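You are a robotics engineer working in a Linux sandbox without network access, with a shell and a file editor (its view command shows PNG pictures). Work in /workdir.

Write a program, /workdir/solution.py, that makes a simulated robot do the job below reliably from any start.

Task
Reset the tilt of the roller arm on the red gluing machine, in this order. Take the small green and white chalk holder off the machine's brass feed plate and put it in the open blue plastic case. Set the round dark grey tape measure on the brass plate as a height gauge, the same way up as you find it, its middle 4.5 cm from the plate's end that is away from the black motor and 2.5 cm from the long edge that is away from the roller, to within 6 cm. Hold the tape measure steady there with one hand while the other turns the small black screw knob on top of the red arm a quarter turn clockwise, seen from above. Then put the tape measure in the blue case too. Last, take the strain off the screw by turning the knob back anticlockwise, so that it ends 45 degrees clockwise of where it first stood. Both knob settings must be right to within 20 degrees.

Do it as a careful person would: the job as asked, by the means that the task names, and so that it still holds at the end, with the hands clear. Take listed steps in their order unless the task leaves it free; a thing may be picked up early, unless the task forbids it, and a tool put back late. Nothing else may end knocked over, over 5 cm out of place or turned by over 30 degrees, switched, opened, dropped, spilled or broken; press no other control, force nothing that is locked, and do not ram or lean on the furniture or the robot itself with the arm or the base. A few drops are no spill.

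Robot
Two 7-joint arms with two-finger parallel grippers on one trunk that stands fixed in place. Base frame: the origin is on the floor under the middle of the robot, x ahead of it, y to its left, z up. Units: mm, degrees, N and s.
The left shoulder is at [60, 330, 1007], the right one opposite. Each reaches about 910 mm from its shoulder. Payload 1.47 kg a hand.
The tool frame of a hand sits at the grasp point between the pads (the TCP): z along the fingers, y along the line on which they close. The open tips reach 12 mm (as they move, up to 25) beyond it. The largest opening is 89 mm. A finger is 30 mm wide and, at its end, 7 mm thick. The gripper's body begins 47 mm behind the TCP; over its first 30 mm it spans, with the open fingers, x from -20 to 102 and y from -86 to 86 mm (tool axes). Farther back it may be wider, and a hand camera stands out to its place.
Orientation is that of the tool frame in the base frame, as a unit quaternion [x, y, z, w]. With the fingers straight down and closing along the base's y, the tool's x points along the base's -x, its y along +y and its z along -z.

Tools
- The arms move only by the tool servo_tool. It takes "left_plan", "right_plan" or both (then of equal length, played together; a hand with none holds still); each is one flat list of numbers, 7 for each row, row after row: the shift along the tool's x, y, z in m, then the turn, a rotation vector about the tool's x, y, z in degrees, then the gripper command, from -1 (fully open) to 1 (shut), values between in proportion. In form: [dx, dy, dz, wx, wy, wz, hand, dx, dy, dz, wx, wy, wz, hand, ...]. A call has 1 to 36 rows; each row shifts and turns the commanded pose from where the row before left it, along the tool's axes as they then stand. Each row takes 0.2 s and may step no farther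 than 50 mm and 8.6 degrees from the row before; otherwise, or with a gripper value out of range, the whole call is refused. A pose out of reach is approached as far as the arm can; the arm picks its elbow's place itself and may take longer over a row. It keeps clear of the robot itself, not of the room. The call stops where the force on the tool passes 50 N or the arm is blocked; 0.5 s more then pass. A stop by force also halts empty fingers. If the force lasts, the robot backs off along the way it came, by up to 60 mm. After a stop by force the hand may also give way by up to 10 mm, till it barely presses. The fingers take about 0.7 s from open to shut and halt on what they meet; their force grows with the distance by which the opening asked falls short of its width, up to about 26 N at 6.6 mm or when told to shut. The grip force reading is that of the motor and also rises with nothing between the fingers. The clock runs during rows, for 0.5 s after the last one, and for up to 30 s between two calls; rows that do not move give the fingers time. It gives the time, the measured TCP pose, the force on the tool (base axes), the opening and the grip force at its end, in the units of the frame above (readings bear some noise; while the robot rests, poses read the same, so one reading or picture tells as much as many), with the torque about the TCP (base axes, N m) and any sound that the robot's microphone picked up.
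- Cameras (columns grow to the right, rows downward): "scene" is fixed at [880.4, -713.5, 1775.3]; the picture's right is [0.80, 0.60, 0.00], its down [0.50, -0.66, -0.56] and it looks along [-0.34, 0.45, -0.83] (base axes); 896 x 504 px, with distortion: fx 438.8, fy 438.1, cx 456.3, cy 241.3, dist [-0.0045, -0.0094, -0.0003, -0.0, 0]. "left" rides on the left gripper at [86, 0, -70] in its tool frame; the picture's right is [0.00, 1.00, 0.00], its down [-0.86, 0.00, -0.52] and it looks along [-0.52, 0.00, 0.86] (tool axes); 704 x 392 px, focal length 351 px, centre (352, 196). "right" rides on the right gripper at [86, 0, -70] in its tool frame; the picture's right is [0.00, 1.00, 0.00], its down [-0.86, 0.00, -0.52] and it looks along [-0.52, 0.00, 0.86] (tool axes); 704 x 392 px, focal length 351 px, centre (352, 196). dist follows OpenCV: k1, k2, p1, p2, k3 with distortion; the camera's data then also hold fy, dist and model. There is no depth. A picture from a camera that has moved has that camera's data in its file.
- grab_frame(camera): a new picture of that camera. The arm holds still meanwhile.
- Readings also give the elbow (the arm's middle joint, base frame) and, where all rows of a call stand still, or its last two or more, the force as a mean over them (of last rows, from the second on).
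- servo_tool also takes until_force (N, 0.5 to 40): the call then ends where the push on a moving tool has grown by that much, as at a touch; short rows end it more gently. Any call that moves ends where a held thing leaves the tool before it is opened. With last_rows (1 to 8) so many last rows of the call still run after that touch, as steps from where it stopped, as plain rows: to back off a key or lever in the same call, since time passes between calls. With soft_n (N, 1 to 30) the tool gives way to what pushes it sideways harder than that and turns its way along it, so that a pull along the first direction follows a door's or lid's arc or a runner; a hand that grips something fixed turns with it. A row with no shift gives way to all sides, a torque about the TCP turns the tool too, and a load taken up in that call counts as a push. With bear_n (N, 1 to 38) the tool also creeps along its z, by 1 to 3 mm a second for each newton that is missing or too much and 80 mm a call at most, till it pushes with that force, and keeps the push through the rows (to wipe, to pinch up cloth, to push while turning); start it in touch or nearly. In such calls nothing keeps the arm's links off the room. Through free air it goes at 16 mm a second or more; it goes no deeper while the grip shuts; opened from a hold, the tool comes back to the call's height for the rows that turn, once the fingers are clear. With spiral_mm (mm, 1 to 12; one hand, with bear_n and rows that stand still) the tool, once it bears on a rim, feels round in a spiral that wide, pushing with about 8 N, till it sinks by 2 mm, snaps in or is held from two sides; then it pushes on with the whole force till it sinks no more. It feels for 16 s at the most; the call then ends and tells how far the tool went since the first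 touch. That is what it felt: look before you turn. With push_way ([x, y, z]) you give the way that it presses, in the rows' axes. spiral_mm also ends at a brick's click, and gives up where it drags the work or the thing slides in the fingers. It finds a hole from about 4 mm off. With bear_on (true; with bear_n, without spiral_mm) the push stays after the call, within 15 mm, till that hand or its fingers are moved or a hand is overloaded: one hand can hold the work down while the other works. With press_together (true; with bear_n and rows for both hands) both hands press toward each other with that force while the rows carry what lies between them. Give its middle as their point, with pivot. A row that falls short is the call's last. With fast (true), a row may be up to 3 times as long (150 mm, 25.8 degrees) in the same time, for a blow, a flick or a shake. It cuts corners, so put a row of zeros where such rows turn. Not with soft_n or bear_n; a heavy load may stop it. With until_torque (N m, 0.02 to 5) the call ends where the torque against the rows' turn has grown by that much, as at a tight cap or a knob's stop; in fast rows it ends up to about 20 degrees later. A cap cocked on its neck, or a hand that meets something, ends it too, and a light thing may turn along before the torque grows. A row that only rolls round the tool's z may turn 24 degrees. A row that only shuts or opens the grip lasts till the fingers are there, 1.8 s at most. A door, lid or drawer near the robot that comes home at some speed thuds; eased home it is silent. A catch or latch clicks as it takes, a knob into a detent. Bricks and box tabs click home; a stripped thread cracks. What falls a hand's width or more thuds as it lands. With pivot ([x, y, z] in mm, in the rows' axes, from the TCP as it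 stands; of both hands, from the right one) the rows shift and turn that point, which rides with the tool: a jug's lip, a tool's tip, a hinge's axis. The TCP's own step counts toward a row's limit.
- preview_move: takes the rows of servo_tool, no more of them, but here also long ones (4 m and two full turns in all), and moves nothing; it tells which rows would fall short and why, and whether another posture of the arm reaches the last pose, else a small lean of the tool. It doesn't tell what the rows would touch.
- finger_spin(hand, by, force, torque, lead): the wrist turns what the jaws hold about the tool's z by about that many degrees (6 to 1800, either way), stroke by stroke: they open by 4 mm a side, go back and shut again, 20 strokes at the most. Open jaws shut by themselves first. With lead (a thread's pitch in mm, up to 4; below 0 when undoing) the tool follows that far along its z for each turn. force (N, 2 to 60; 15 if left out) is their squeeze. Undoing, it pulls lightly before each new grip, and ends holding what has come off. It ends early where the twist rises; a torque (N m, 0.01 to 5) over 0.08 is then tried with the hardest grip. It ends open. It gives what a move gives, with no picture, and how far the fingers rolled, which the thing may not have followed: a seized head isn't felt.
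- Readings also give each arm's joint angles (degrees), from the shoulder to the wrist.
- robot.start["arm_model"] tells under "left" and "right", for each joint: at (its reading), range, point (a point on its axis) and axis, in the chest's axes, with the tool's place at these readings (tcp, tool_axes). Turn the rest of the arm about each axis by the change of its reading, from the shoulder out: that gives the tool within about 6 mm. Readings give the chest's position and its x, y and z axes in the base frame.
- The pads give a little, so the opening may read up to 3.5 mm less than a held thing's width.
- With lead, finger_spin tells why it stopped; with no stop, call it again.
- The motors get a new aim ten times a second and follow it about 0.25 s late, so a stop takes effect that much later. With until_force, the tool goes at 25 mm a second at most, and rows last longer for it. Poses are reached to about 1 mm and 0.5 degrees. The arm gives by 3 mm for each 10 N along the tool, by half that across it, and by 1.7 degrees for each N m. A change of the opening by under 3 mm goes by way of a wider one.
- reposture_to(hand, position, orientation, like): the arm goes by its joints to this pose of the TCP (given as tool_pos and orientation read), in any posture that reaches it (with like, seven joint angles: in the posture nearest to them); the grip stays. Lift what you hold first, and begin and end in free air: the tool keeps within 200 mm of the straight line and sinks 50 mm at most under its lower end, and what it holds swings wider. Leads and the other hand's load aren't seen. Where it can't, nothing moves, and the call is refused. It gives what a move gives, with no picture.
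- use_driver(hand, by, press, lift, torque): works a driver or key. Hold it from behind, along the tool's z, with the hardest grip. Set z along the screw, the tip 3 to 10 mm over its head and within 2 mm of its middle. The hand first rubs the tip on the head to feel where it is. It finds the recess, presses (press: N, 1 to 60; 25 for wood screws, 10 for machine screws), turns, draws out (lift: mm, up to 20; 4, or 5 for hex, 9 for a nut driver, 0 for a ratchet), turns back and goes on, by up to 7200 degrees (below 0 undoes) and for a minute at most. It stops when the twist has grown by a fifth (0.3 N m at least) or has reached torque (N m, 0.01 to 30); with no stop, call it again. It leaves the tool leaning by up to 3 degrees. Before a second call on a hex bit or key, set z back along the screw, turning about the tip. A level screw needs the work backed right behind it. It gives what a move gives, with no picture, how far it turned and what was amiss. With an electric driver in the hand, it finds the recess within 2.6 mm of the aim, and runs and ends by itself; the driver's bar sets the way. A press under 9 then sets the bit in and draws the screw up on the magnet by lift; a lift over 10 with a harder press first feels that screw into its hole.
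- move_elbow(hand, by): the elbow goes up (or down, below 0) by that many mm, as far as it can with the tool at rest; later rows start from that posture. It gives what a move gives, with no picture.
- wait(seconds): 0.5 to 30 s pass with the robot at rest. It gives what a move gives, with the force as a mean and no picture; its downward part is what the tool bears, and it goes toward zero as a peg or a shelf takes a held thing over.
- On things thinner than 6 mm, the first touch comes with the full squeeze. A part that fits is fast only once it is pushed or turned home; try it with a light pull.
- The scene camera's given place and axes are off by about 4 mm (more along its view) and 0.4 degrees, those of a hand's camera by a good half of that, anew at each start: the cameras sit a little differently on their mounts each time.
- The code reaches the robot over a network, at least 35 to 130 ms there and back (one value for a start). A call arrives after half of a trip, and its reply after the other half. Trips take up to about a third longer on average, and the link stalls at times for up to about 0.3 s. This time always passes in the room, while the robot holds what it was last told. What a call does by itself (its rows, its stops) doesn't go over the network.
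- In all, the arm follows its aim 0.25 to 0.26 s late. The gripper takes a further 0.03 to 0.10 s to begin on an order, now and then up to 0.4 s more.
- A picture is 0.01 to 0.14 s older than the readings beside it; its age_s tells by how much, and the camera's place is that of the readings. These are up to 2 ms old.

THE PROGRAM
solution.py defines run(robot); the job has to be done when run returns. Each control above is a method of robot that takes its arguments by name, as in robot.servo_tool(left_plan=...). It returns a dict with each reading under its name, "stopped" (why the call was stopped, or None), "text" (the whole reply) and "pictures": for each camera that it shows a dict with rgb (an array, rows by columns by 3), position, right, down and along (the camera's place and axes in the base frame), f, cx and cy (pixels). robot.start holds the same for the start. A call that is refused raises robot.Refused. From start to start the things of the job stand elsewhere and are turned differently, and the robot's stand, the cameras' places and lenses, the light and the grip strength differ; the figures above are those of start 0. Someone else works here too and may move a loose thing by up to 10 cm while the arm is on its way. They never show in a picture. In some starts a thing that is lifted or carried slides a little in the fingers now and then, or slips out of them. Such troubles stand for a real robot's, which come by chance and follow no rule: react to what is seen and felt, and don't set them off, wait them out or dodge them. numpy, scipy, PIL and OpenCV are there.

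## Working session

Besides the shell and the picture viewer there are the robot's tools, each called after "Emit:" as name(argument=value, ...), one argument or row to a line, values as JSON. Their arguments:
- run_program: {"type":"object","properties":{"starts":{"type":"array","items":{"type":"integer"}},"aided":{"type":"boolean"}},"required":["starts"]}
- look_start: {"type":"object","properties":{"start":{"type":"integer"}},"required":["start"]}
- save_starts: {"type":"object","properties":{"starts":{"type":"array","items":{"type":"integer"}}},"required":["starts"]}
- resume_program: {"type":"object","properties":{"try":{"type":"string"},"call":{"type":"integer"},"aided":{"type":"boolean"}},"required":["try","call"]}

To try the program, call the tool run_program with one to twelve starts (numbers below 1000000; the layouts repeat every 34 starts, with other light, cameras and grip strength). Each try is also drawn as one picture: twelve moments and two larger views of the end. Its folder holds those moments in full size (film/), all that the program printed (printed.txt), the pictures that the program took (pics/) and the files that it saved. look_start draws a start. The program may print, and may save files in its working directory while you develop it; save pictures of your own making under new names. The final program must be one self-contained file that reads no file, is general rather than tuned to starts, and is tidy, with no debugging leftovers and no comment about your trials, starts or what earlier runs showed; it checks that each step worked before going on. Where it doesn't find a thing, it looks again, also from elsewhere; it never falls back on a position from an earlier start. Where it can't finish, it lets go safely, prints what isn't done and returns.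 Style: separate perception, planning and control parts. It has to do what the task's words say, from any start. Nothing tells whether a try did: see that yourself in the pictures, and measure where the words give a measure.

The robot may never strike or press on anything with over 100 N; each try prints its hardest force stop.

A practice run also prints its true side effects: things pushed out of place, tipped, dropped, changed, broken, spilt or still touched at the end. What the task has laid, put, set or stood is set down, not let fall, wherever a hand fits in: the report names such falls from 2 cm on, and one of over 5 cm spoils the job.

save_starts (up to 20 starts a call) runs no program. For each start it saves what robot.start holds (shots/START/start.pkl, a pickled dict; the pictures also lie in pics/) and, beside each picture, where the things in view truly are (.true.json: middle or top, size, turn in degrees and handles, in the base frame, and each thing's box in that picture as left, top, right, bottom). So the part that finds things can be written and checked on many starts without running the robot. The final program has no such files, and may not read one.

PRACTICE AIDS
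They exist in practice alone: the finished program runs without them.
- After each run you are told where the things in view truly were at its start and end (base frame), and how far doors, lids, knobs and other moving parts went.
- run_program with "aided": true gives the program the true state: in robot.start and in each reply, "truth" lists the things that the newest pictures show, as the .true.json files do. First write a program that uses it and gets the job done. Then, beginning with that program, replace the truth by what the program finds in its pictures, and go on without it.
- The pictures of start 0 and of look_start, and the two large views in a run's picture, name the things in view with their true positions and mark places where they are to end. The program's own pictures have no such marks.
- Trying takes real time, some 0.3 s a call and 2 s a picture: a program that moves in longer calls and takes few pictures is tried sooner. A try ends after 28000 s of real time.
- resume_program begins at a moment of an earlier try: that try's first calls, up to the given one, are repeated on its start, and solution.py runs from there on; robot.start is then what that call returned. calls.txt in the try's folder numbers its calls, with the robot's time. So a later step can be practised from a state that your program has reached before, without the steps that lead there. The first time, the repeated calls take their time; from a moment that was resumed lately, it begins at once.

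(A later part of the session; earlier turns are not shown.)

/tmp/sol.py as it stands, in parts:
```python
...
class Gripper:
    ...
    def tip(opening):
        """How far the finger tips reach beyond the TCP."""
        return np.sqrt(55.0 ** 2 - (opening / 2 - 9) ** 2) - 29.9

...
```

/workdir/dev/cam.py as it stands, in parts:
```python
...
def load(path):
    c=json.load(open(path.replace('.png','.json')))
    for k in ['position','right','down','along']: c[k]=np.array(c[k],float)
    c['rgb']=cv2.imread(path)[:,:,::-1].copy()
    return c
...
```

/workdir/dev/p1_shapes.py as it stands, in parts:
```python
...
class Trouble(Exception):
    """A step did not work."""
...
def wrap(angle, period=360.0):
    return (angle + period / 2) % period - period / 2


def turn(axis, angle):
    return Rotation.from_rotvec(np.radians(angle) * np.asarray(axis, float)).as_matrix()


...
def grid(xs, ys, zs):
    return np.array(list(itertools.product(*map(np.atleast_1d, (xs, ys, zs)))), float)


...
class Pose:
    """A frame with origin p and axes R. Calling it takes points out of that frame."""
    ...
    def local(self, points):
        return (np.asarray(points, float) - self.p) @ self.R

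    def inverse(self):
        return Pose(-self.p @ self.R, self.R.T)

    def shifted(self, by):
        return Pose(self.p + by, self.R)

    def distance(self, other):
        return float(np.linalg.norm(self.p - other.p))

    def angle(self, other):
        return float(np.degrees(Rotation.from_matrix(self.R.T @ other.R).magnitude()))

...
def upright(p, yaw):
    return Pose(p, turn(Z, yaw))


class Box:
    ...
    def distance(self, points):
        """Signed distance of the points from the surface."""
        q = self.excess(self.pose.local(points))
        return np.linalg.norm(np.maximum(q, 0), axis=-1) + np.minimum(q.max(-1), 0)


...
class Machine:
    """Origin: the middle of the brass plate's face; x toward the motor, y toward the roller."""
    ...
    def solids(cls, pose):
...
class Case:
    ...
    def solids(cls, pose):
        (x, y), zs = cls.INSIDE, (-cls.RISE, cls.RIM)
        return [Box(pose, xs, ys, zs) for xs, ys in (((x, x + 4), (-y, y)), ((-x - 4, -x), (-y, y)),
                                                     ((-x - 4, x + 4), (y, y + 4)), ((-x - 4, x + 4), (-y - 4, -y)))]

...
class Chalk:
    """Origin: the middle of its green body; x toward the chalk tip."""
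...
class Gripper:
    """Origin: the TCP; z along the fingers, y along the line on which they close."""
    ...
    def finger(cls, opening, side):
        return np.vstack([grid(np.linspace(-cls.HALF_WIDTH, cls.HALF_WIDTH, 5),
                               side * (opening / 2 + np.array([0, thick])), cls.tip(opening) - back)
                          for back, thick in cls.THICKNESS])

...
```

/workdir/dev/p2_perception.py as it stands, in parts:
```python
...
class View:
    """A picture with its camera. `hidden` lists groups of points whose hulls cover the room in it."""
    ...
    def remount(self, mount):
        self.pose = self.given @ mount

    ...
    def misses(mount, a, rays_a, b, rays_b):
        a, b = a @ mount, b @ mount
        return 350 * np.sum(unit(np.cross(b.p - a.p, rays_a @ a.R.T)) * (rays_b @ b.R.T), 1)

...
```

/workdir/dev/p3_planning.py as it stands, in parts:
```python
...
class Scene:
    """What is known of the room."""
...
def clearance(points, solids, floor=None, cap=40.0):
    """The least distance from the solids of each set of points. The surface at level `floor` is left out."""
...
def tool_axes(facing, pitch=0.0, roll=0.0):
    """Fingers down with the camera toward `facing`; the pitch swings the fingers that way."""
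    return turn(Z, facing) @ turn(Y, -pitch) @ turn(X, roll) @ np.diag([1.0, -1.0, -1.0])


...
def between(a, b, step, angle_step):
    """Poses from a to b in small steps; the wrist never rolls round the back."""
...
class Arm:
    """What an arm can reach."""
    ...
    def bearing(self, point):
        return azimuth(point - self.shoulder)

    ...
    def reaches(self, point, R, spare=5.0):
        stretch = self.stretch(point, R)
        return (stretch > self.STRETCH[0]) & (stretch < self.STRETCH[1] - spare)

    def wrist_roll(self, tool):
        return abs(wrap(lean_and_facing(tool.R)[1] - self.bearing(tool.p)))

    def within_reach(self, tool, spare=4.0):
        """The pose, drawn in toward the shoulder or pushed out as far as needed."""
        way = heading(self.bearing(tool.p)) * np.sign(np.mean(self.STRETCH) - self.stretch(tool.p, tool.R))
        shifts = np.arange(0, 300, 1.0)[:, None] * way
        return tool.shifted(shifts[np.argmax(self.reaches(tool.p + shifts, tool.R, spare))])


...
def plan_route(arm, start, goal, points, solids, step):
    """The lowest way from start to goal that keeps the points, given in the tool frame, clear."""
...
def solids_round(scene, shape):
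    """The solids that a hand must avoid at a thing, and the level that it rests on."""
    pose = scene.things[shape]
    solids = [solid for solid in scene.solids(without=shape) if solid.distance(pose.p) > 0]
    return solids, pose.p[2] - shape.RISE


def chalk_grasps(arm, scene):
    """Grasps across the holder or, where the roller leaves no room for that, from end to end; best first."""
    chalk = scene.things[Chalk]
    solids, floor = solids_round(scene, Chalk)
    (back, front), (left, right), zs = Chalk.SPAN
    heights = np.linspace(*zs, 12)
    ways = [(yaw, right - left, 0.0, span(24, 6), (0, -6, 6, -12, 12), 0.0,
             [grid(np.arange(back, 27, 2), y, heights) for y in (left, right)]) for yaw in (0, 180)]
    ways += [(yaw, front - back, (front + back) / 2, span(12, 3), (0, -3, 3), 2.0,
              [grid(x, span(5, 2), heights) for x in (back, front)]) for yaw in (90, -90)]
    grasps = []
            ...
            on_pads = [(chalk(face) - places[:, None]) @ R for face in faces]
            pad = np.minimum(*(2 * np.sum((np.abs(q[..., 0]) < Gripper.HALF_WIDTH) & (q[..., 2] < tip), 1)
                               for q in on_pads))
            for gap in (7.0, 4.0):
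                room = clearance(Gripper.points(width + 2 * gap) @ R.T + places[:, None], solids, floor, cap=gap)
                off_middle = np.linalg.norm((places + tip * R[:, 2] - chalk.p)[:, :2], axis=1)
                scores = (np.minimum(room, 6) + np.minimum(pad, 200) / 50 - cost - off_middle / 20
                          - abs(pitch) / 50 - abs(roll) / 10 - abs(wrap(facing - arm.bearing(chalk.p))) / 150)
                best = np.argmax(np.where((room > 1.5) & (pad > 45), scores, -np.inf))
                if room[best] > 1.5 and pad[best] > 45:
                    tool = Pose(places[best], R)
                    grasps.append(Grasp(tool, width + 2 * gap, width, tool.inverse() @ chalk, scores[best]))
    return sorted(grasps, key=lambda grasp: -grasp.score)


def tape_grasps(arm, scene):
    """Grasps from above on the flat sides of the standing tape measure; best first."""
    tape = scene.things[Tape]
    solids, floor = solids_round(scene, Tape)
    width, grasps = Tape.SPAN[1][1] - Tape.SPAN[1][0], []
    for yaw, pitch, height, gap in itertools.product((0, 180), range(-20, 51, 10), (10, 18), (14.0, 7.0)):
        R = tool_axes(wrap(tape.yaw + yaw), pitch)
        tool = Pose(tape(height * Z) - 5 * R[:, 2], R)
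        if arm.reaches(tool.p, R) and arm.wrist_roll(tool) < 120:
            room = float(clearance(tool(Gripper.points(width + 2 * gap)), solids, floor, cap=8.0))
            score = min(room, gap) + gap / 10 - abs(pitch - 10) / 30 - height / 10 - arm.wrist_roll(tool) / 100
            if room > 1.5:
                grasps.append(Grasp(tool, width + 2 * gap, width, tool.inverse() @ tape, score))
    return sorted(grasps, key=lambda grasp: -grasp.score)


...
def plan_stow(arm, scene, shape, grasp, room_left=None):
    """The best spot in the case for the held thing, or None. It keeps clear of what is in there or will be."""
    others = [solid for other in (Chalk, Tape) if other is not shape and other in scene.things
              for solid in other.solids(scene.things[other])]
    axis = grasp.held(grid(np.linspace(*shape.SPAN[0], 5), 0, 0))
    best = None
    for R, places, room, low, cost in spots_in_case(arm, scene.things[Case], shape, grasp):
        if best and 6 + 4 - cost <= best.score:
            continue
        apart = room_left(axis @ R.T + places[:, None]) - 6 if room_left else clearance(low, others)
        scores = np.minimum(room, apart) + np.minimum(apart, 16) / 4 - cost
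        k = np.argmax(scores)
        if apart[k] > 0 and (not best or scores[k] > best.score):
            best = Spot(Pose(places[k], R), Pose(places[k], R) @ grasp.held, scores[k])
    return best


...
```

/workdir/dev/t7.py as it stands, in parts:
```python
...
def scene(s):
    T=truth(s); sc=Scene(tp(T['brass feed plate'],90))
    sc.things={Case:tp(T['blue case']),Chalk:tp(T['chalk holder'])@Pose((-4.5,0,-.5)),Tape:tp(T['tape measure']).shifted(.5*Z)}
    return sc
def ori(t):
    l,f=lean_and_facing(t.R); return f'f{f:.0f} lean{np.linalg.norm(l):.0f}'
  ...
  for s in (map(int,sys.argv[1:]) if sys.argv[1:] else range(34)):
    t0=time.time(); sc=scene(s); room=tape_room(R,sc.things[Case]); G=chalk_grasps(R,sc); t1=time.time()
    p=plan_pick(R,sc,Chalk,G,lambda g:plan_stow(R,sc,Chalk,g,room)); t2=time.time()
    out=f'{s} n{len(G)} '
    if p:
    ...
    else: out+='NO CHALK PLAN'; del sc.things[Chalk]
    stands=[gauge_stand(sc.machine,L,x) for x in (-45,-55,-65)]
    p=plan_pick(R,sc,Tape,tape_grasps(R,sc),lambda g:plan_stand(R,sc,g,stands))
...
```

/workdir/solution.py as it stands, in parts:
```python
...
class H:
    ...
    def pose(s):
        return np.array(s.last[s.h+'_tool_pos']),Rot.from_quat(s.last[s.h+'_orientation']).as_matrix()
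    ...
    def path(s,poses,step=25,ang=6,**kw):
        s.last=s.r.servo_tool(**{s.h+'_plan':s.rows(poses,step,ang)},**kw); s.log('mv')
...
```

```bash
cd /workdir; cat > dev/p4_control.py <<'EOF'
# ======================================================================================================
# Control
# ======================================================================================================

class Hand:
    """Moves one arm and its gripper, and keeps their newest readings."""
    POSTURE = (30.0, 0.0, 80.0, 0.0, 50.0, 0.0)       # of the joints after the first: elbow up, wrist straight

    def __init__(self, robot, side):
        self.robot, self.side, self.arm = robot, side, Arm(robot.start, side)
        self.command = -1.0
        self.mount = Pose()
        self.load = None                              # the Grasp, while a thing is held
        self.load_points = np.zeros((0, 3))
        self._read(robot.start)

    def _read(self, reply):
        side = self.side
        self.pose = Pose(reply[side + "_tool_pos"], Rotation.from_quat(reply[side + "_orientation"]).as_matrix())
        self.opening = reply[side + "_opening"]
        return reply.get("stopped")

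    def _servo(self, rows, **options):
        plan = [float(value) for row in rows for value in (*row, self.command)]
        return self._read(self.robot.servo_tool(**{self.side + "_plan": plan}, **options))

    def _play(self, poses, **options):
        """Go through closely spaced poses. Returns why the arm was stopped, or None."""
        for first in range(0, len(poses), 34):
            ahead = between(self.pose, poses[first], 48, 8)[:-1] + poses[first:first + 34]
            steps = [a.inverse() @ b for a, b in zip([self.pose] + ahead, ahead)]
            rows = [(*step.p / 1000, *Rotation.from_matrix(step.R).as_rotvec(degrees=True)) for step in steps]
            stopped = self._servo(rows[:36], **options)
            if stopped:
                return stopped
        return None

    @property
    def points(self):
        return np.vstack([Gripper.points(self.opening), self.load_points])

    def has_load(self):
        """Whether the fingers still stand apart by the held thing's width. If not, the hand counts as empty."""
        if self.load:
            self._read(self.robot.wait(seconds=0.5))
            if self.opening < min(self.load.width - 5, 20):
                self.load, self.load_points = None, np.zeros((0, 3))
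        return self.load is not None

    def _check(self, stopped):
        if self.load and (stopped or abs(self.opening - self.load.width) > 4) and not self.has_load():
            raise Trouble("the thing slipped out of the fingers")

    def follow(self, poses):
        stopped = self._play(poses)
        self._check(stopped)
        if stopped:
            raise Trouble(f"the {self.side} arm was stopped: {stopped}")
        if self.pose.distance(poses[-1]) > 8 or self.pose.angle(poses[-1]) > 5:
            raise Trouble(f"the {self.side} arm fell short of its aim")

    def move(self, goal, step=20.0):
        self.follow(between(self.pose, goal, step, 7))

    def settle(self, goal):
        """Move, and make up for what the arm misses."""
        for _ in range(3):
            if self.pose.distance(goal) > 0.6 or self.pose.angle(goal) > 0.5:
                self.move(goal, step=10)

    def feel(self, goal, force, step=4.0):
        """Move slowly to the goal. Returns whether the hand touched something first."""
        stopped = self._play(between(self.pose, goal, step, 2), until_force=force)
        self._check(stopped)
        return bool(stopped)

    def travel(self, goal, solids):
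        """Go round the solids to the goal; by the joints, if the arm's posture is in the way."""
        try:
            self.follow(plan_route(self.arm, self.pose, goal, self.points, solids, 22 if self.load else 40))
        except Trouble:
            if self.load or clearance([self.pose(self.points)], solids, cap=70.0)[0] < 70:
                raise
            self.swing(self.arm.within_reach(Pose((*goal.p[:2], max(goal.p[2], self.pose.p[2])), goal.R)))
            self.move(goal)

    def swing(self, goal):
        """Go by the joints, through free air only."""
        like = [self.arm.bearing(goal.p), *self.POSTURE]
        try:
            stopped = self._read(self.robot.reposture_to(
                hand=self.side, position=goal.p.tolist(), like=like,
                orientation=Rotation.from_matrix(goal.R).as_quat().tolist()))
        except self.robot.Refused as refusal:
            stopped = str(refusal)
        if stopped:
            raise Trouble(f"the {self.side} arm could not swing over: {stopped}")

    def open(self, width):
        self.load, self.load_points = None, np.zeros((0, 3))
        command = float(np.clip(1 - 2 * width / Gripper.WIDEST, -1, 1))
        if command != self.command or abs(self.opening - width) > 2:
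            self.command = command
            self._servo([np.zeros(6)] * 2)

    def shut(self):
        """Shut the fingers; returns the width of what they met."""
        self.command = 1.0
        self._servo([np.zeros(6)] * 3)
        return self.opening

    def take(self, shape, grasp):
        self.load, self.load_points = grasp, grasp.held(shape.POINTS)

    def look(self):
        hidden = [Gripper.finger(self.opening, side) for side in (1, -1)] + [self.load_points] * bool(self.load)
        view = View(self.robot.grab_frame(camera=self.side)["pictures"][self.side], [self.pose(p) for p in hidden])
        view.remount(self.mount)
        return view


EOF
cat > dev/x_common.py <<'EOF'
np.set_printoptions(precision=1,suppress=True,linewidth=170)
def tr(reply,name):
    for t in reply.get('truth',[]):
        if t['name']==name: return t
def tp(t,yaw=0): return upright(t.get('centre',t.get('top')),t['yaw']+yaw)
EOF
cat > dev/x1.py <<'EOF'
def run(robot):
    R=Hand(robot,'right'); L=Hand(robot,'left'); m=tp(tr(robot.start,'brass feed plate'),90); sc=Scene(m)
    L.swing(Pose((250,480,1150),tool_axes(30,20)))
    R.swing(Pose(m((0,-20,220)),tool_axes(-45,20))); R.shut()
    def T(p,f,pitch,roll=0): return m@Pose(p,tool_axes(f,pitch,roll))
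    def probe(tag,a,d,n):
        R.travel(R.arm.within_reach(a.shifted(45*Z)),sc.solids()); R.settle(a)
        hit=R.feel(a.shifted(m.R@np.array(d,float)*n),2.5,2)
        P=R.pose(Gripper.points(0)); gaps=[s.distance(P).min() for s in Machine.solids(m)]
        print(tag,hit,m.local(R.pose.p),'model gap',round(min(gaps),1),'solid',int(np.argmin(gaps))); R.move(a); R.move(R.arm.within_reach(a.shifted(45*Z)))
    probe('roller side',T((-20,0,31),0,10),(0,1,0),25)
    probe('roller edge',T((-20,-2,29),90,0),(0,1,0),25)
    probe('roller under',T((-20,-15,27),90,40),(0,1,0),35)
    probe('roller top',T((-20,49,95),0,25),(0,0,-1),25)
    probe('roller far',T((-50,100,34),0,25),(0,-1,0),25)
    probe('plate',T((-20,-10,42),0,10),(0,0,-1),25)
    probe('far plate',T((-50,98,42),0,25),(0,0,-1),25)
    probe('blob',T((74,2,50),0,25),(0,0,-1),30)
    probe('block',T((55,0,33),0,25),(1,0,0),30)
    for v in (-20,-34,-40): probe('edge v%d'%v,T((-20,v-7,38),0,10),(0,0,-1),20)
    for u in (-88,-92,-96,-100): probe('end u%d'%u,T((u-7,-24,36),90,0),(0,0,-1),16)
EOF
python - <<'EOF'
import pickle; s=pickle.load(open('/workdir/shots/0/start.pkl','rb')); print(s['chest axes'], s.get('stopped','none'))
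import sys; sys.path.insert(0,'/workdir/dev')
EOF
cat dev/p1_shapes.py dev/p2_perception.py dev/p3_planning.py dev/p4_control.py dev/x_common.py dev/x1.py > solution.py
```

```text
[[1.0, 0.0002, 0.0], [-0.0002, 1.0, 0.0], [0.0, 0.0, 1.0]] None
```

Emit:
run_program(
  starts=[12],
  aided=true,
)

```text
start 12: the program ran to its end; ended at 161 s after 112 calls; force stops 0; side effects: none; picture: runs/011_start12/film.png
truly, at the start (base frame, mm): chalk holder middle [838.0, -325.0, 884.0], turned -45.0 degrees; blue case top [659.0, 79.0, 724.0], turned 6.0 degrees; tape measure middle [392.0, -83.0, 753.0], turned -138.0 degrees; brass feed plate top [779.0, -416.0, 881.0], turned -135.0 degrees; roller gap knob middle [883.0, -554.0, 963.0], turned to -0.0 degrees (shut -180.0, open 540.0); size 43 right insole middle [517.0, -680.0, 888.0]; size 43 right insole middle [521.0, -677.0, 879.0]; size 43 right insole middle [524.0, -674.0, 870.0]; size 43 left insole middle [502.0, -811.0, 963.0]
truly, at the end (base frame, mm): chalk holder middle [832.0, -332.0, 884.0], turned -45.0 degrees; blue case top [659.0, 79.0, 724.0], turned 6.0 degrees; tape measure middle [392.0, -83.0, 753.0], turned -138.0 degrees; brass feed plate top [779.0, -416.0, 881.0], turned -135.0 degrees; roller gap knob middle [883.0, -554.0, 963.0], turned to -0.0 degrees (shut -180.0, open 540.0); pressure roller middle [830.0, -397.0, 912.0], turned to 0.2 degrees (shut 0.0, open 360.0); glue roller middle [820.0, -387.0, 859.0], turned to 0.0 degrees (shut 0.0, open 360.0); size 41 left insole middle [691.0, -371.0, 752.0]; size 41 left insole middle [676.0, -385.0, 750.0]; size 41 left insole middle [666.0, -404.0, 744.0]; size 41 right insole middle [761.0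, -307.0, 756.0]; size 41 right insole middle [769.0, -293.0, 754.0]; size 41 left insole middle [660.0, -433.0, 736.0]; size 41 right insole middle [785.0, -286.0, 753.0]; size 41 left insole middle [671.0, -491.0, 756.0]; size 41 right insole middle [804.0, -281.0, 751.0]
truly, parts that move: roller gap knob turns from -180 (shut) to 540 (open) degrees: -0 at the start, -0 to -0 on the way, -0 at the end; pressure roller turns from 0 (shut) to 360 (open) degrees: 0 at the start, 0 to 0.3 on the way, 0.2 at the end; gap screw slides from -3 (shut) to 7 (open) mm: -0 at the start, -0 to -0 on the way, -0 at the end; glue roller turns from 0 (shut) to 360 (open) degrees: 0 at the start, 0 to 0 on the way, 0 at the end; glue valve turns from 65 (shut) to 0 (open) degrees: 65 at the start, 65 to 65 on the way, 65 at the end; pressure arm turns from 0 (shut) to 14 (open) degrees: -0 at the start, -0 to -0 on the way, -0 at the end
roller side True [-19.7  12.5  32.6] model gap 0.2 solid 8
roller edge False [-19.9  -1.4  28.6] model gap 4.2 solid 0
roller under True [-19.9 -13.4  28.3] model gap -0.0 solid 0
roller top True [-20.4  49.6  82.9] model gap 0.2 solid 8
roller far True [-50.4  86.1  36.8] model gap 0.2 solid 8
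plate True [-19.2 -10.5  26.6] model gap 0.0 solid 0
far plate True [-50.1  99.6  36.9] model gap 11.5 solid 2
blob True [73.9  0.6 34.5] model gap 0.7 solid 3
block True [71.4  0.3 33.3] model gap -0.4 solid 3
edge v-20 True [-19.6 -27.2  26.9] model gap 0.3 solid 0
edge v-34 False [-20.2 -40.9  17.8] model gap -2.0 solid 0
edge v-40 False [-19.  -46.9  17.3] model gap 0.6 solid 0
end u-88 True [-95.5 -23.8  24.5] model gap 0.1 solid 0
end u-92 True [-99.3 -23.7  24.8] model gap 0.4 solid 0
end u-96 True [-102.5  -24.4   24.7] model gap 0.2 solid 0
end u-100 False [-107.2  -24.    20.3] model gap 3.0 solid 0
```

```bash
cd /workdir
cat > dev/x2.py <<'EOF'
def run(robot):
    R=Hand(robot,'right'); L=Hand(robot,'left'); m=tp(tr(robot.start,'brass feed plate'),90); sc=Scene(m)
    L.swing(Pose((250,480,1150),tool_axes(30,20)))
    R.swing(Pose(m((0,-20,220)),tool_axes(-45,20))); R.shut()
    def chalk():
        t=tr(robot.grab_frame(camera='right'),'chalk holder'); print(t and (m.local(t['centre']),t['yaw']+45,t['tilt'],t['size'])); return t and tp(t)
    c=chalk() or tp(tr(robot.start,'chalk holder')); q=m.local(c.p); far=q[1]>50
    for roll in range(0,45,5):
        A=m.R@tool_axes(90,0,0); A=m.R@turn(Y,-roll)@tool_axes(90,0,0)
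        P=Gripper.points(0)@A.T; low=P[np.abs(P[:,2]-P[:,2].min())<.1].mean(0)
        tool=Pose(m((q[0],90.5 if far else 8.5,q[2]+5.5))-low,A)
        if R.arm.reaches(tool.p,A) and R.arm.reaches(tool.p+30*Z,A): break
    print('roll',roll,'clear',clearance([tool(Gripper.points(0))],sc.solids()))
    R.travel(R.arm.within_reach(tool.shifted(70*Z)),sc.solids()); R.settle(tool.shifted(25*Z))
    print(R.feel(tool.shifted(-4*Z),3,2),m.local(R.pose.p)-m.local(tool.p))
    d=m.R@Y*(18 if far else -22)
    print(R._play(between(R.pose,R.pose.shifted(d),2.5,2),bear_n=4,push_way=list(R.pose.R.T@-Z)),m.local(R.pose.p)-m.local(tool.p))
    r=robot.wait(seconds=.5); print(r['right_wrist_force'])
    R.move(R.arm.within_reach(R.pose.shifted(60*Z))); chalk()
EOF
cat dev/p1_shapes.py dev/p2_perception.py dev/p3_planning.py dev/p4_control.py dev/x_common.py dev/x2.py > solution.py
```

```text
(no output)
```

Emit:
run_program(
  starts=[22,23],
  aided=true,
)

```text
start 22: the program ran to its end; ended at 25 s after 13 calls; force stops 0; side effects: none; picture: runs/012_start22/film.png
truly, at the start (base frame, mm): chalk holder middle [823.0, -432.0, 887.0], turned -51.0 degrees; blue case top [663.0, 141.0, 724.0], turned -105.0 degrees; tape measure middle [435.0, -107.0, 753.0], turned -50.0 degrees; brass feed plate top [779.0, -416.0, 881.0], turned -135.0 degrees; roller gap knob middle [883.0, -554.0, 963.0], turned to -0.0 degrees (shut -180.0, open 540.0)
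truly, at the end (base frame, mm): chalk holder middle [809.0, -446.0, 887.0], turned -51.0 degrees; blue case top [663.0, 141.0, 724.0], turned -105.0 degrees; tape measure middle [435.0, -107.0, 753.0], turned -50.0 degrees; brass feed plate top [779.0, -416.0, 881.0], turned -135.0 degrees; roller gap knob middle [883.0, -554.0, 963.0], turned to -0.0 degrees (shut -180.0, open 540.0); pressure roller middle [830.0, -397.0, 912.0], turned to 0.0 degrees (shut 0.0, open 360.0); glue roller middle [820.0, -387.0, 859.0], turned to 0.0 degrees (shut 0.0, open 360.0); gap screw middle [883.0, -554.0, 917.0], slid to -0.0 (shut -3.0, open 7.0); glue valve middle [934.0, -566.0, 936.0], turned to 65.0 degrees (shut 65.0, open 0.0); pressure arm middle [954.0, -528.0, 912.0], turned to -0.0 degrees (shut 0.0, open 14.0); size 41 left insole middle [671.0, -491.0, 756.0]; size 41 left insole middle [691.0, -371.0, 752.0]; size 41 left insole middle [676.0, -385.0, 750.0]; size 41 right insole middle [761.0, -307.0, 756.0]; size 41 left insole middle [666.0, -404.0, 744.0]; size 41 right insole middle [769.0, -293.0, 754.0]
truly, parts that move: roller gap knob turns from -180 (shut) to 540 (open) degrees: -0 at the start, -0 to -0 on the way, -0 at the end; pressure roller turns from 0 (shut) to 360 (open) degrees: 0 at the start, 0 to 0 on the way, 0 at the end; gap screw slides from -3 (shut) to 7 (open) mm: -0 at the start, -0 to -0 on the way, -0 at the end; glue roller turns from 0 (shut) to 360 (open) degrees: 0 at the start, 0 to 0 on the way, 0 at the end; glue valve turns from 65 (shut) to 0 (open) degrees: 65 at the start, 65 to 65 on the way, 65 at the end; pressure arm turns from 0 (shut) to 14 (open) degrees: -0 at the start, -0 to -0 on the way, -0 at the end
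(array([42.4, 19.8,  6. ]), -6.0, 0, [65.0, 12.0, 11.0])
roll 20 clear [2.5]
True [-0.  -0.7 -1.4]
None [ -0.6 -20.6  -1.4]
[0.7, 0.9, 4.9]
(array([42.4,  0. ,  6. ]), -6.0, 0, [65.0, 12.0, 11.0])

start 23: the program ran to its end; ended at 24 s after 13 calls; force stops 0; side effects: none; picture: runs/012_start23/film.png
truly, at the start (base frame, mm): chalk holder middle [783.0, -380.0, 884.0], turned -45.0 degrees; blue case top [554.0, -10.0, 724.0], turned -76.0 degrees; tape measure middle [320.0, -179.0, 753.0], turned -146.0 degrees; brass feed plate top [743.0, -452.0, 881.0], turned -135.0 degrees; roller gap knob middle [847.0, -590.0, 963.0], turned to -0.0 degrees (shut -180.0, open 540.0)
truly, at the end (base frame, mm): chalk holder middle [796.0, -368.0, 884.0], turned -45.0 degrees; blue case top [554.0, -10.0, 724.0], turned -76.0 degrees; tape measure middle [320.0, -179.0, 753.0], turned -146.0 degrees; brass feed plate top [743.0, -452.0, 881.0], turned -135.0 degrees; roller gap knob middle [847.0, -590.0, 963.0], turned to -0.0 degrees (shut -180.0, open 540.0); pressure roller middle [794.0, -432.0, 912.0], turned to 0.0 degrees (shut 0.0, open 360.0); glue roller middle [784.0, -422.0, 859.0], turned to 0.0 degrees (shut 0.0, open 360.0); size 41 right insole middle [769.0, -316.0, 751.0]; size 41 right insole middle [750.0, -321.0, 753.0]; size 41 right insole middle [726.0, -343.0, 756.0]; size 41 right insole middle [734.0, -328.0, 754.0]; size 41 right insole middle [787.0, -309.0, 747.0]; size 41 right insole middle [806.0, -303.0, 740.0]; gap screw middle [847.0, -590.0, 917.0], slid to -0.0 (shut -3.0, open 7.0); pressure arm middle [919.0, -563.0, 912.0], turned to -0.0 degrees (shut 0.0, open 14.0); size 41 left insole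 middle [656.0, -407.0, 752.0]
truly, parts that move: roller gap knob turns from -180 (shut) to 540 (open) degrees: -0 at the start, -0 to -0 on the way, -0 at the end; pressure roller turns from 0 (shut) to 360 (open) degrees: 0 at the start, 0 to 0 on the way, 0 at the end; gap screw slides from -3 (shut) to 7 (open) mm: -0 at the start, -0 to -0 on the way, -0 at the end; glue roller turns from 0 (shut) to 360 (open) degrees: 0 at the start, 0 to 0 on the way, 0 at the end; glue valve turns from 65 (shut) to 0 (open) degrees: 65 at the start, 65 to 65 on the way, 65 at the end; pressure arm turns from 0 (shut) to 14 (open) degrees: -0 at the start, -0 to -0 on the way, -0 at the end
(array([-22.6,  79.2,   3. ]), 0.0, 0, [65.0, 12.0, 11.0])
roll 15 clear [2.9]
True [ 0.4  0.6 -0.8]
None [ 0.7 17.9 -0.7]
[-0.2, -0.9, 2.9]
(array([-21.9,  96.9,   3. ]), 0.0, 0, [65.0, 12.0, 11.0])
```

```bash
cd /workdir
python - <<'EOF'
s=open('dev/p3_planning.py').read()
s=s.replace('''def chalk_grasps(arm, scene):
    """Grasps across the holder or, where the roller leaves no room for that, from end to end; best first."""
''','''def chalk_grasps(arm, scene, least_room, least_pad):
    """Grasps across the holder or from end to end, with that much room and pad area at least; best first."""
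''')
s=s.replace('''                best = np.argmax(np.where((room > 1.5) & (pad > 45), scores, -np.inf))
                if room[best] > 1.5 and pad[best] > 45:
''','''                good = (room >= least_room) & (pad >= least_pad)
                if good.any():
                    best = np.argmax(np.where(good, scores, -np.inf))
''')
s=s.replace('''def tape_grasps(''','''def plan_drag(arm, scene):
    """Where shut finger tips are to press on the holder, and the shift that takes it to free plate; or None."""
    chalk, machine = scene.things[Chalk], scene.machine
    x, y, z = machine.local(chalk.p)
    shift = machine.R @ (np.clip(x, -45, 25) - x, (100 if y > 50 else -7) - y, 0)
    if z < -10 or np.linalg.norm(shift) < 6:
        return None
    solids, floor = solids_round(scene, Chalk)
    points, options = Gripper.points(0), []
    leans = [(pitch, 0) for pitch in (10, 20, 30, 40)] + [(0, roll) for roll in range(-30, 31, 5)]
    for yaw, (pitch, roll) in itertools.product(range(0, 360, 30), leans):
        R = tool_axes(wrap(chalk.yaw + yaw), pitch, roll)
        edge = grid(-15 if pitch else (-12, 0, 12), -7 * np.sign(roll) * -1 * -1, Gripper.tip(0)) @ R.T
        along = np.repeat((0, -12, 12), len(edge))
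        places = chalk(along[:, None] * X + Chalk.RISE * Z) - np.tile(edge, (3, 1))
        able = arm.reaches(places, R) & arm.reaches(places + 30 * Z, R) & arm.reaches(places + shift, R)
        if able.any() and arm.wrist_roll(Pose(chalk.p, R)) < 120:
            room = np.minimum(*(clearance(points @ R.T + places[able, None] + by, solids, floor, cap=6.0)
                                for by in (0, shift)))
            options += [(gap - abs(off) / 10 - (pitch + abs(roll)) / 30, Pose(place, R))
                        for gap, off, place in zip(room, along[able], places[able]) if gap > 1.5]
    return (max(options, key=lambda option: option[0])[1], shift) if options else None


def tape_grasps(''')
s=s.replace("-7 * np.sign(roll) * -1 * -1","7 * np.sign(roll)")
s=s.replace('''        scores = np.minimum(room, apart) + np.minimum(apart, 16) / 4 - cost
''','''        scores = np.minimum(np.minimum(room, apart), 6) + np.minimum(apart, 16) / 4 - cost
''')
open('dev/p3_planning.py','w').write(s)
s=open('dev/p4_control.py').read()
s=s.replace('''    def travel(self''','''    def slide(self, shift, force):
        """Move sideways while pressing down with the force."""
        self._play(between(self.pose, self.pose.shifted(shift), 2.5, 2), bear_n=force,
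                   push_way=(self.pose.R.T @ -Z).tolist())

    def travel(self''')
open('dev/p4_control.py','w').write(s)
s=open('dev/t7.py').read()
s=s.replace("G=chalk_grasps(R,sc); t1=time.time()","""G=chalk_grasps(R,sc,4.5,90); dr=''
    if not G:
        d=plan_drag(R,sc)
        if d:
            dr=f'DRAG {ori(d[0])} {sc.machine.R.T@d[1]} c{clearance([d[0](Gripper.points(0))],sc.solids(Chalk))[0]:.1f} z{d[0](Gripper.points(0))[:,2].min()-sc.things[Chalk].p[2]:.1f} '; sc.things[Chalk]=sc.things[Chalk].shifted(d[1]); G=chalk_grasps(R,sc,4.5,90)
        if not G: dr+='TIGHT '; G=chalk_grasps(R,sc,1.5,45)
    t1=time.time()""").replace("out=f'{s} n{len(G)} '","out=f'{s} {dr}n{len(G)} '")
s=s.replace("    stands=[gauge","    if '-c' in os.environ.get('O',''): print(out); continue\n    stands=[gauge")
open('dev/t7.py','w').write(s)
EOF
cd dev; python -c "
from data import *
for r in (20,-20):
  R=tool_axes(0,0,r); P=grid(0,(-7,7),25); print(r,(P@R.T)[:,2])"; O=-c python t7.py
```

```text
20 [-21.1 -25.9]
-20 [-25.9 -21.1]
0 DRAG f38 lean15 [ -0.  -15.8   0. ] c11.0 z5.5 n12 chalk w12 o26 f-22 lean10 s9.4 lift[ 0.  0. 15.] -> f34 lean10 s10.0
1 n9 chalk w12 o26 f25 lean20 s8.5 lift[-25.2 -14.6   7.3] -> f14 lean20 s9.6
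2 n8 chalk w12 o26 f-54 lean20 s8.4 lift[ 0.  0. 15.] -> f31 lean20 s10.0
3 n3 chalk w12 o26 f-45 lean12 s7.7 lift[ 0.  0. 15.] -> f35 lean12 s10.0
4 n6 chalk w12 o26 f78 lean12 s6.2 lift[-25.2 -14.6   7.3] -> f64 lean12 s9.8
5 n8 chalk w12 o26 f-19 lean0 s7.4 lift[ 0.  0. 15.] -> f73 lean0 s9.7
6 DRAG f75 lean10 [-0.  10.9  0. ] c8.8 z5.5 n1 chalk w64 o78 f45 lean20 s3.4 lift[ 0.  0. 15.] -> f6 lean20 s9.7
7 DRAG f34 lean10 [  0.  -14.9   0. ] c11.0 z5.5 n9 chalk w12 o26 f-56 lean6 s9.1 lift[ 0.  0. 15.] -> f39 lean6 s10.0
8 n18 chalk w12 o26 f46 lean10 s9.5 lift[-10.   -5.8   9.6] -> f35 lean18 s9.0
9 n14 chalk w12 o26 f34 lean10 s9.5 lift[-10.   -5.8   9.6] -> f38 lean10 s10.0
10 n1 chalk w12 o26 f-44 lean16 s5.2 lift[ 0.  0. 15.] -> f73 lean16 s9.7
11 n16 chalk w12 o26 f-11 lean0 s10.0 lift[ 0.  0. 15.] -> f36 lean0 s10.0
12 DRAG f15 lean20 [-0.  -6.1  0. ] c11.0 z5.5 TIGHT n14 chalk w12 o20 f-47 lean31 s3.9 lift[ 0.  0. 15.] -> f34 lean31 s10.0
13 DRAG f36 lean10 [  0.  -24.7   0. ] c5.7 z5.5 n12 chalk w12 o26 f-54 lean6 s9.1 lift[ 0.  0. 15.] -> f42 lean6 s10.0
14 n6 chalk w12 o26 f-75 lean12 s5.5 lift[-12.6  -7.3   3.6] -> f-2 lean27 s9.3
15 n17 chalk w12 o26 f38 lean10 s9.5 lift[-10.   -5.8   9.6] -> f32 lean10 s10.0
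16 TIGHT n17 chalk w12 o26 f-47 lean31 s5.4 lift[ 0.  0. 15.] -> f36 lean31 s10.0
17 DRAG f-128 lean20 [-37.8  -3.1   0. ] c11.0 z5.5 n4 chalk w12 o26 f-68 lean12 s8.0 lift[ 0.  0. 15.] -> f27 lean12 s10.0
18 n8 chalk w12 o26 f-56 lean6 s6.7 lift[ 0.  0. 15.] -> f50 lean6 s9.9
19 DRAG f36 lean15 [-29.2  -8.4   0. ] c7.9 z5.5 n9 chalk w12 o26 f-54 lean6 s9.1 lift[ 0.  0. 15.] -> f43 lean6 s10.0
20 DRAG f-123 lean30 [-43.4  -2.9   0. ] c10.3 z5.5 TIGHT n26 chalk w12 o26 f55 lean40 s5.6 lift[-6.7  0.  13.4] -> f16 lean40 s9.9
21 DRAG f40 lean20 [-19.4 -18.1   0. ] c10.7 z5.5 n10 chalk w12 o26 f-20 lean10 s9.4 lift[ 0.  0. 15.] -> f21 lean10 s10.0
22 DRAG f39 lean25 [-13.  -27.3   0. ] c2.5 z5.5 n6 chalk w12 o26 f-50 lean12 s8.2 lift[ 0.  0. 15.] -> f56 lean12 s9.9
23 DRAG f45 lean15 [-0.  20.8  0. ] c3.6 z5.5 n1 chalk w64 o78 f45 lean20 s3.4 lift[ 0.  0. 15.] -> f104 lean20 s9.5
24 n33 chalk w12 o26 f64 lean10 s8.9 lift[-25.2 -14.6   7.3] -> f36 lean10 s10.0
25 DRAG f41 lean10 [  0.  -20.1   0. ] c9.2 z5.5 n9 chalk w12 o26 f-49 lean6 s9.1 lift[ 0.  0. 15.] -> f17 lean6 s10.0
26 n12 chalk w12 o26 f-73 lean6 s9.0 lift[ 0.  0. 15.] -> f-3 lean37 s7.8
27 n6 chalk w12 o26 f-45 lean12 s7.7 lift[ 0.  0. 15.] -> f57 lean12 s9.8
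28 n16 chalk w12 o26 f-5 lean0 s10.0 lift[ 0.  0. 15.] -> f32 lean0 s10.0
29 n38 chalk w12 o26 f68 lean0 s9.5 lift[-14.6   0.    3.6] -> f51 lean0 s9.8
30 n7 chalk w12 o26 f-53 lean20 s8.4 lift[ 0.  0. 15.] -> f38 lean20 s10.0
31 n1 NO CHALK PLAN
32 n19 chalk w12 o26 f46 lean0 s9.6 lift[-12.6  -7.3   3.6] -> f21 lean0 s10.0
33 n3 chalk w12 o26 f31 lean21 s5.1 lift[-25.2 -14.6   7.3] -> f47 lean21 s10.0
```

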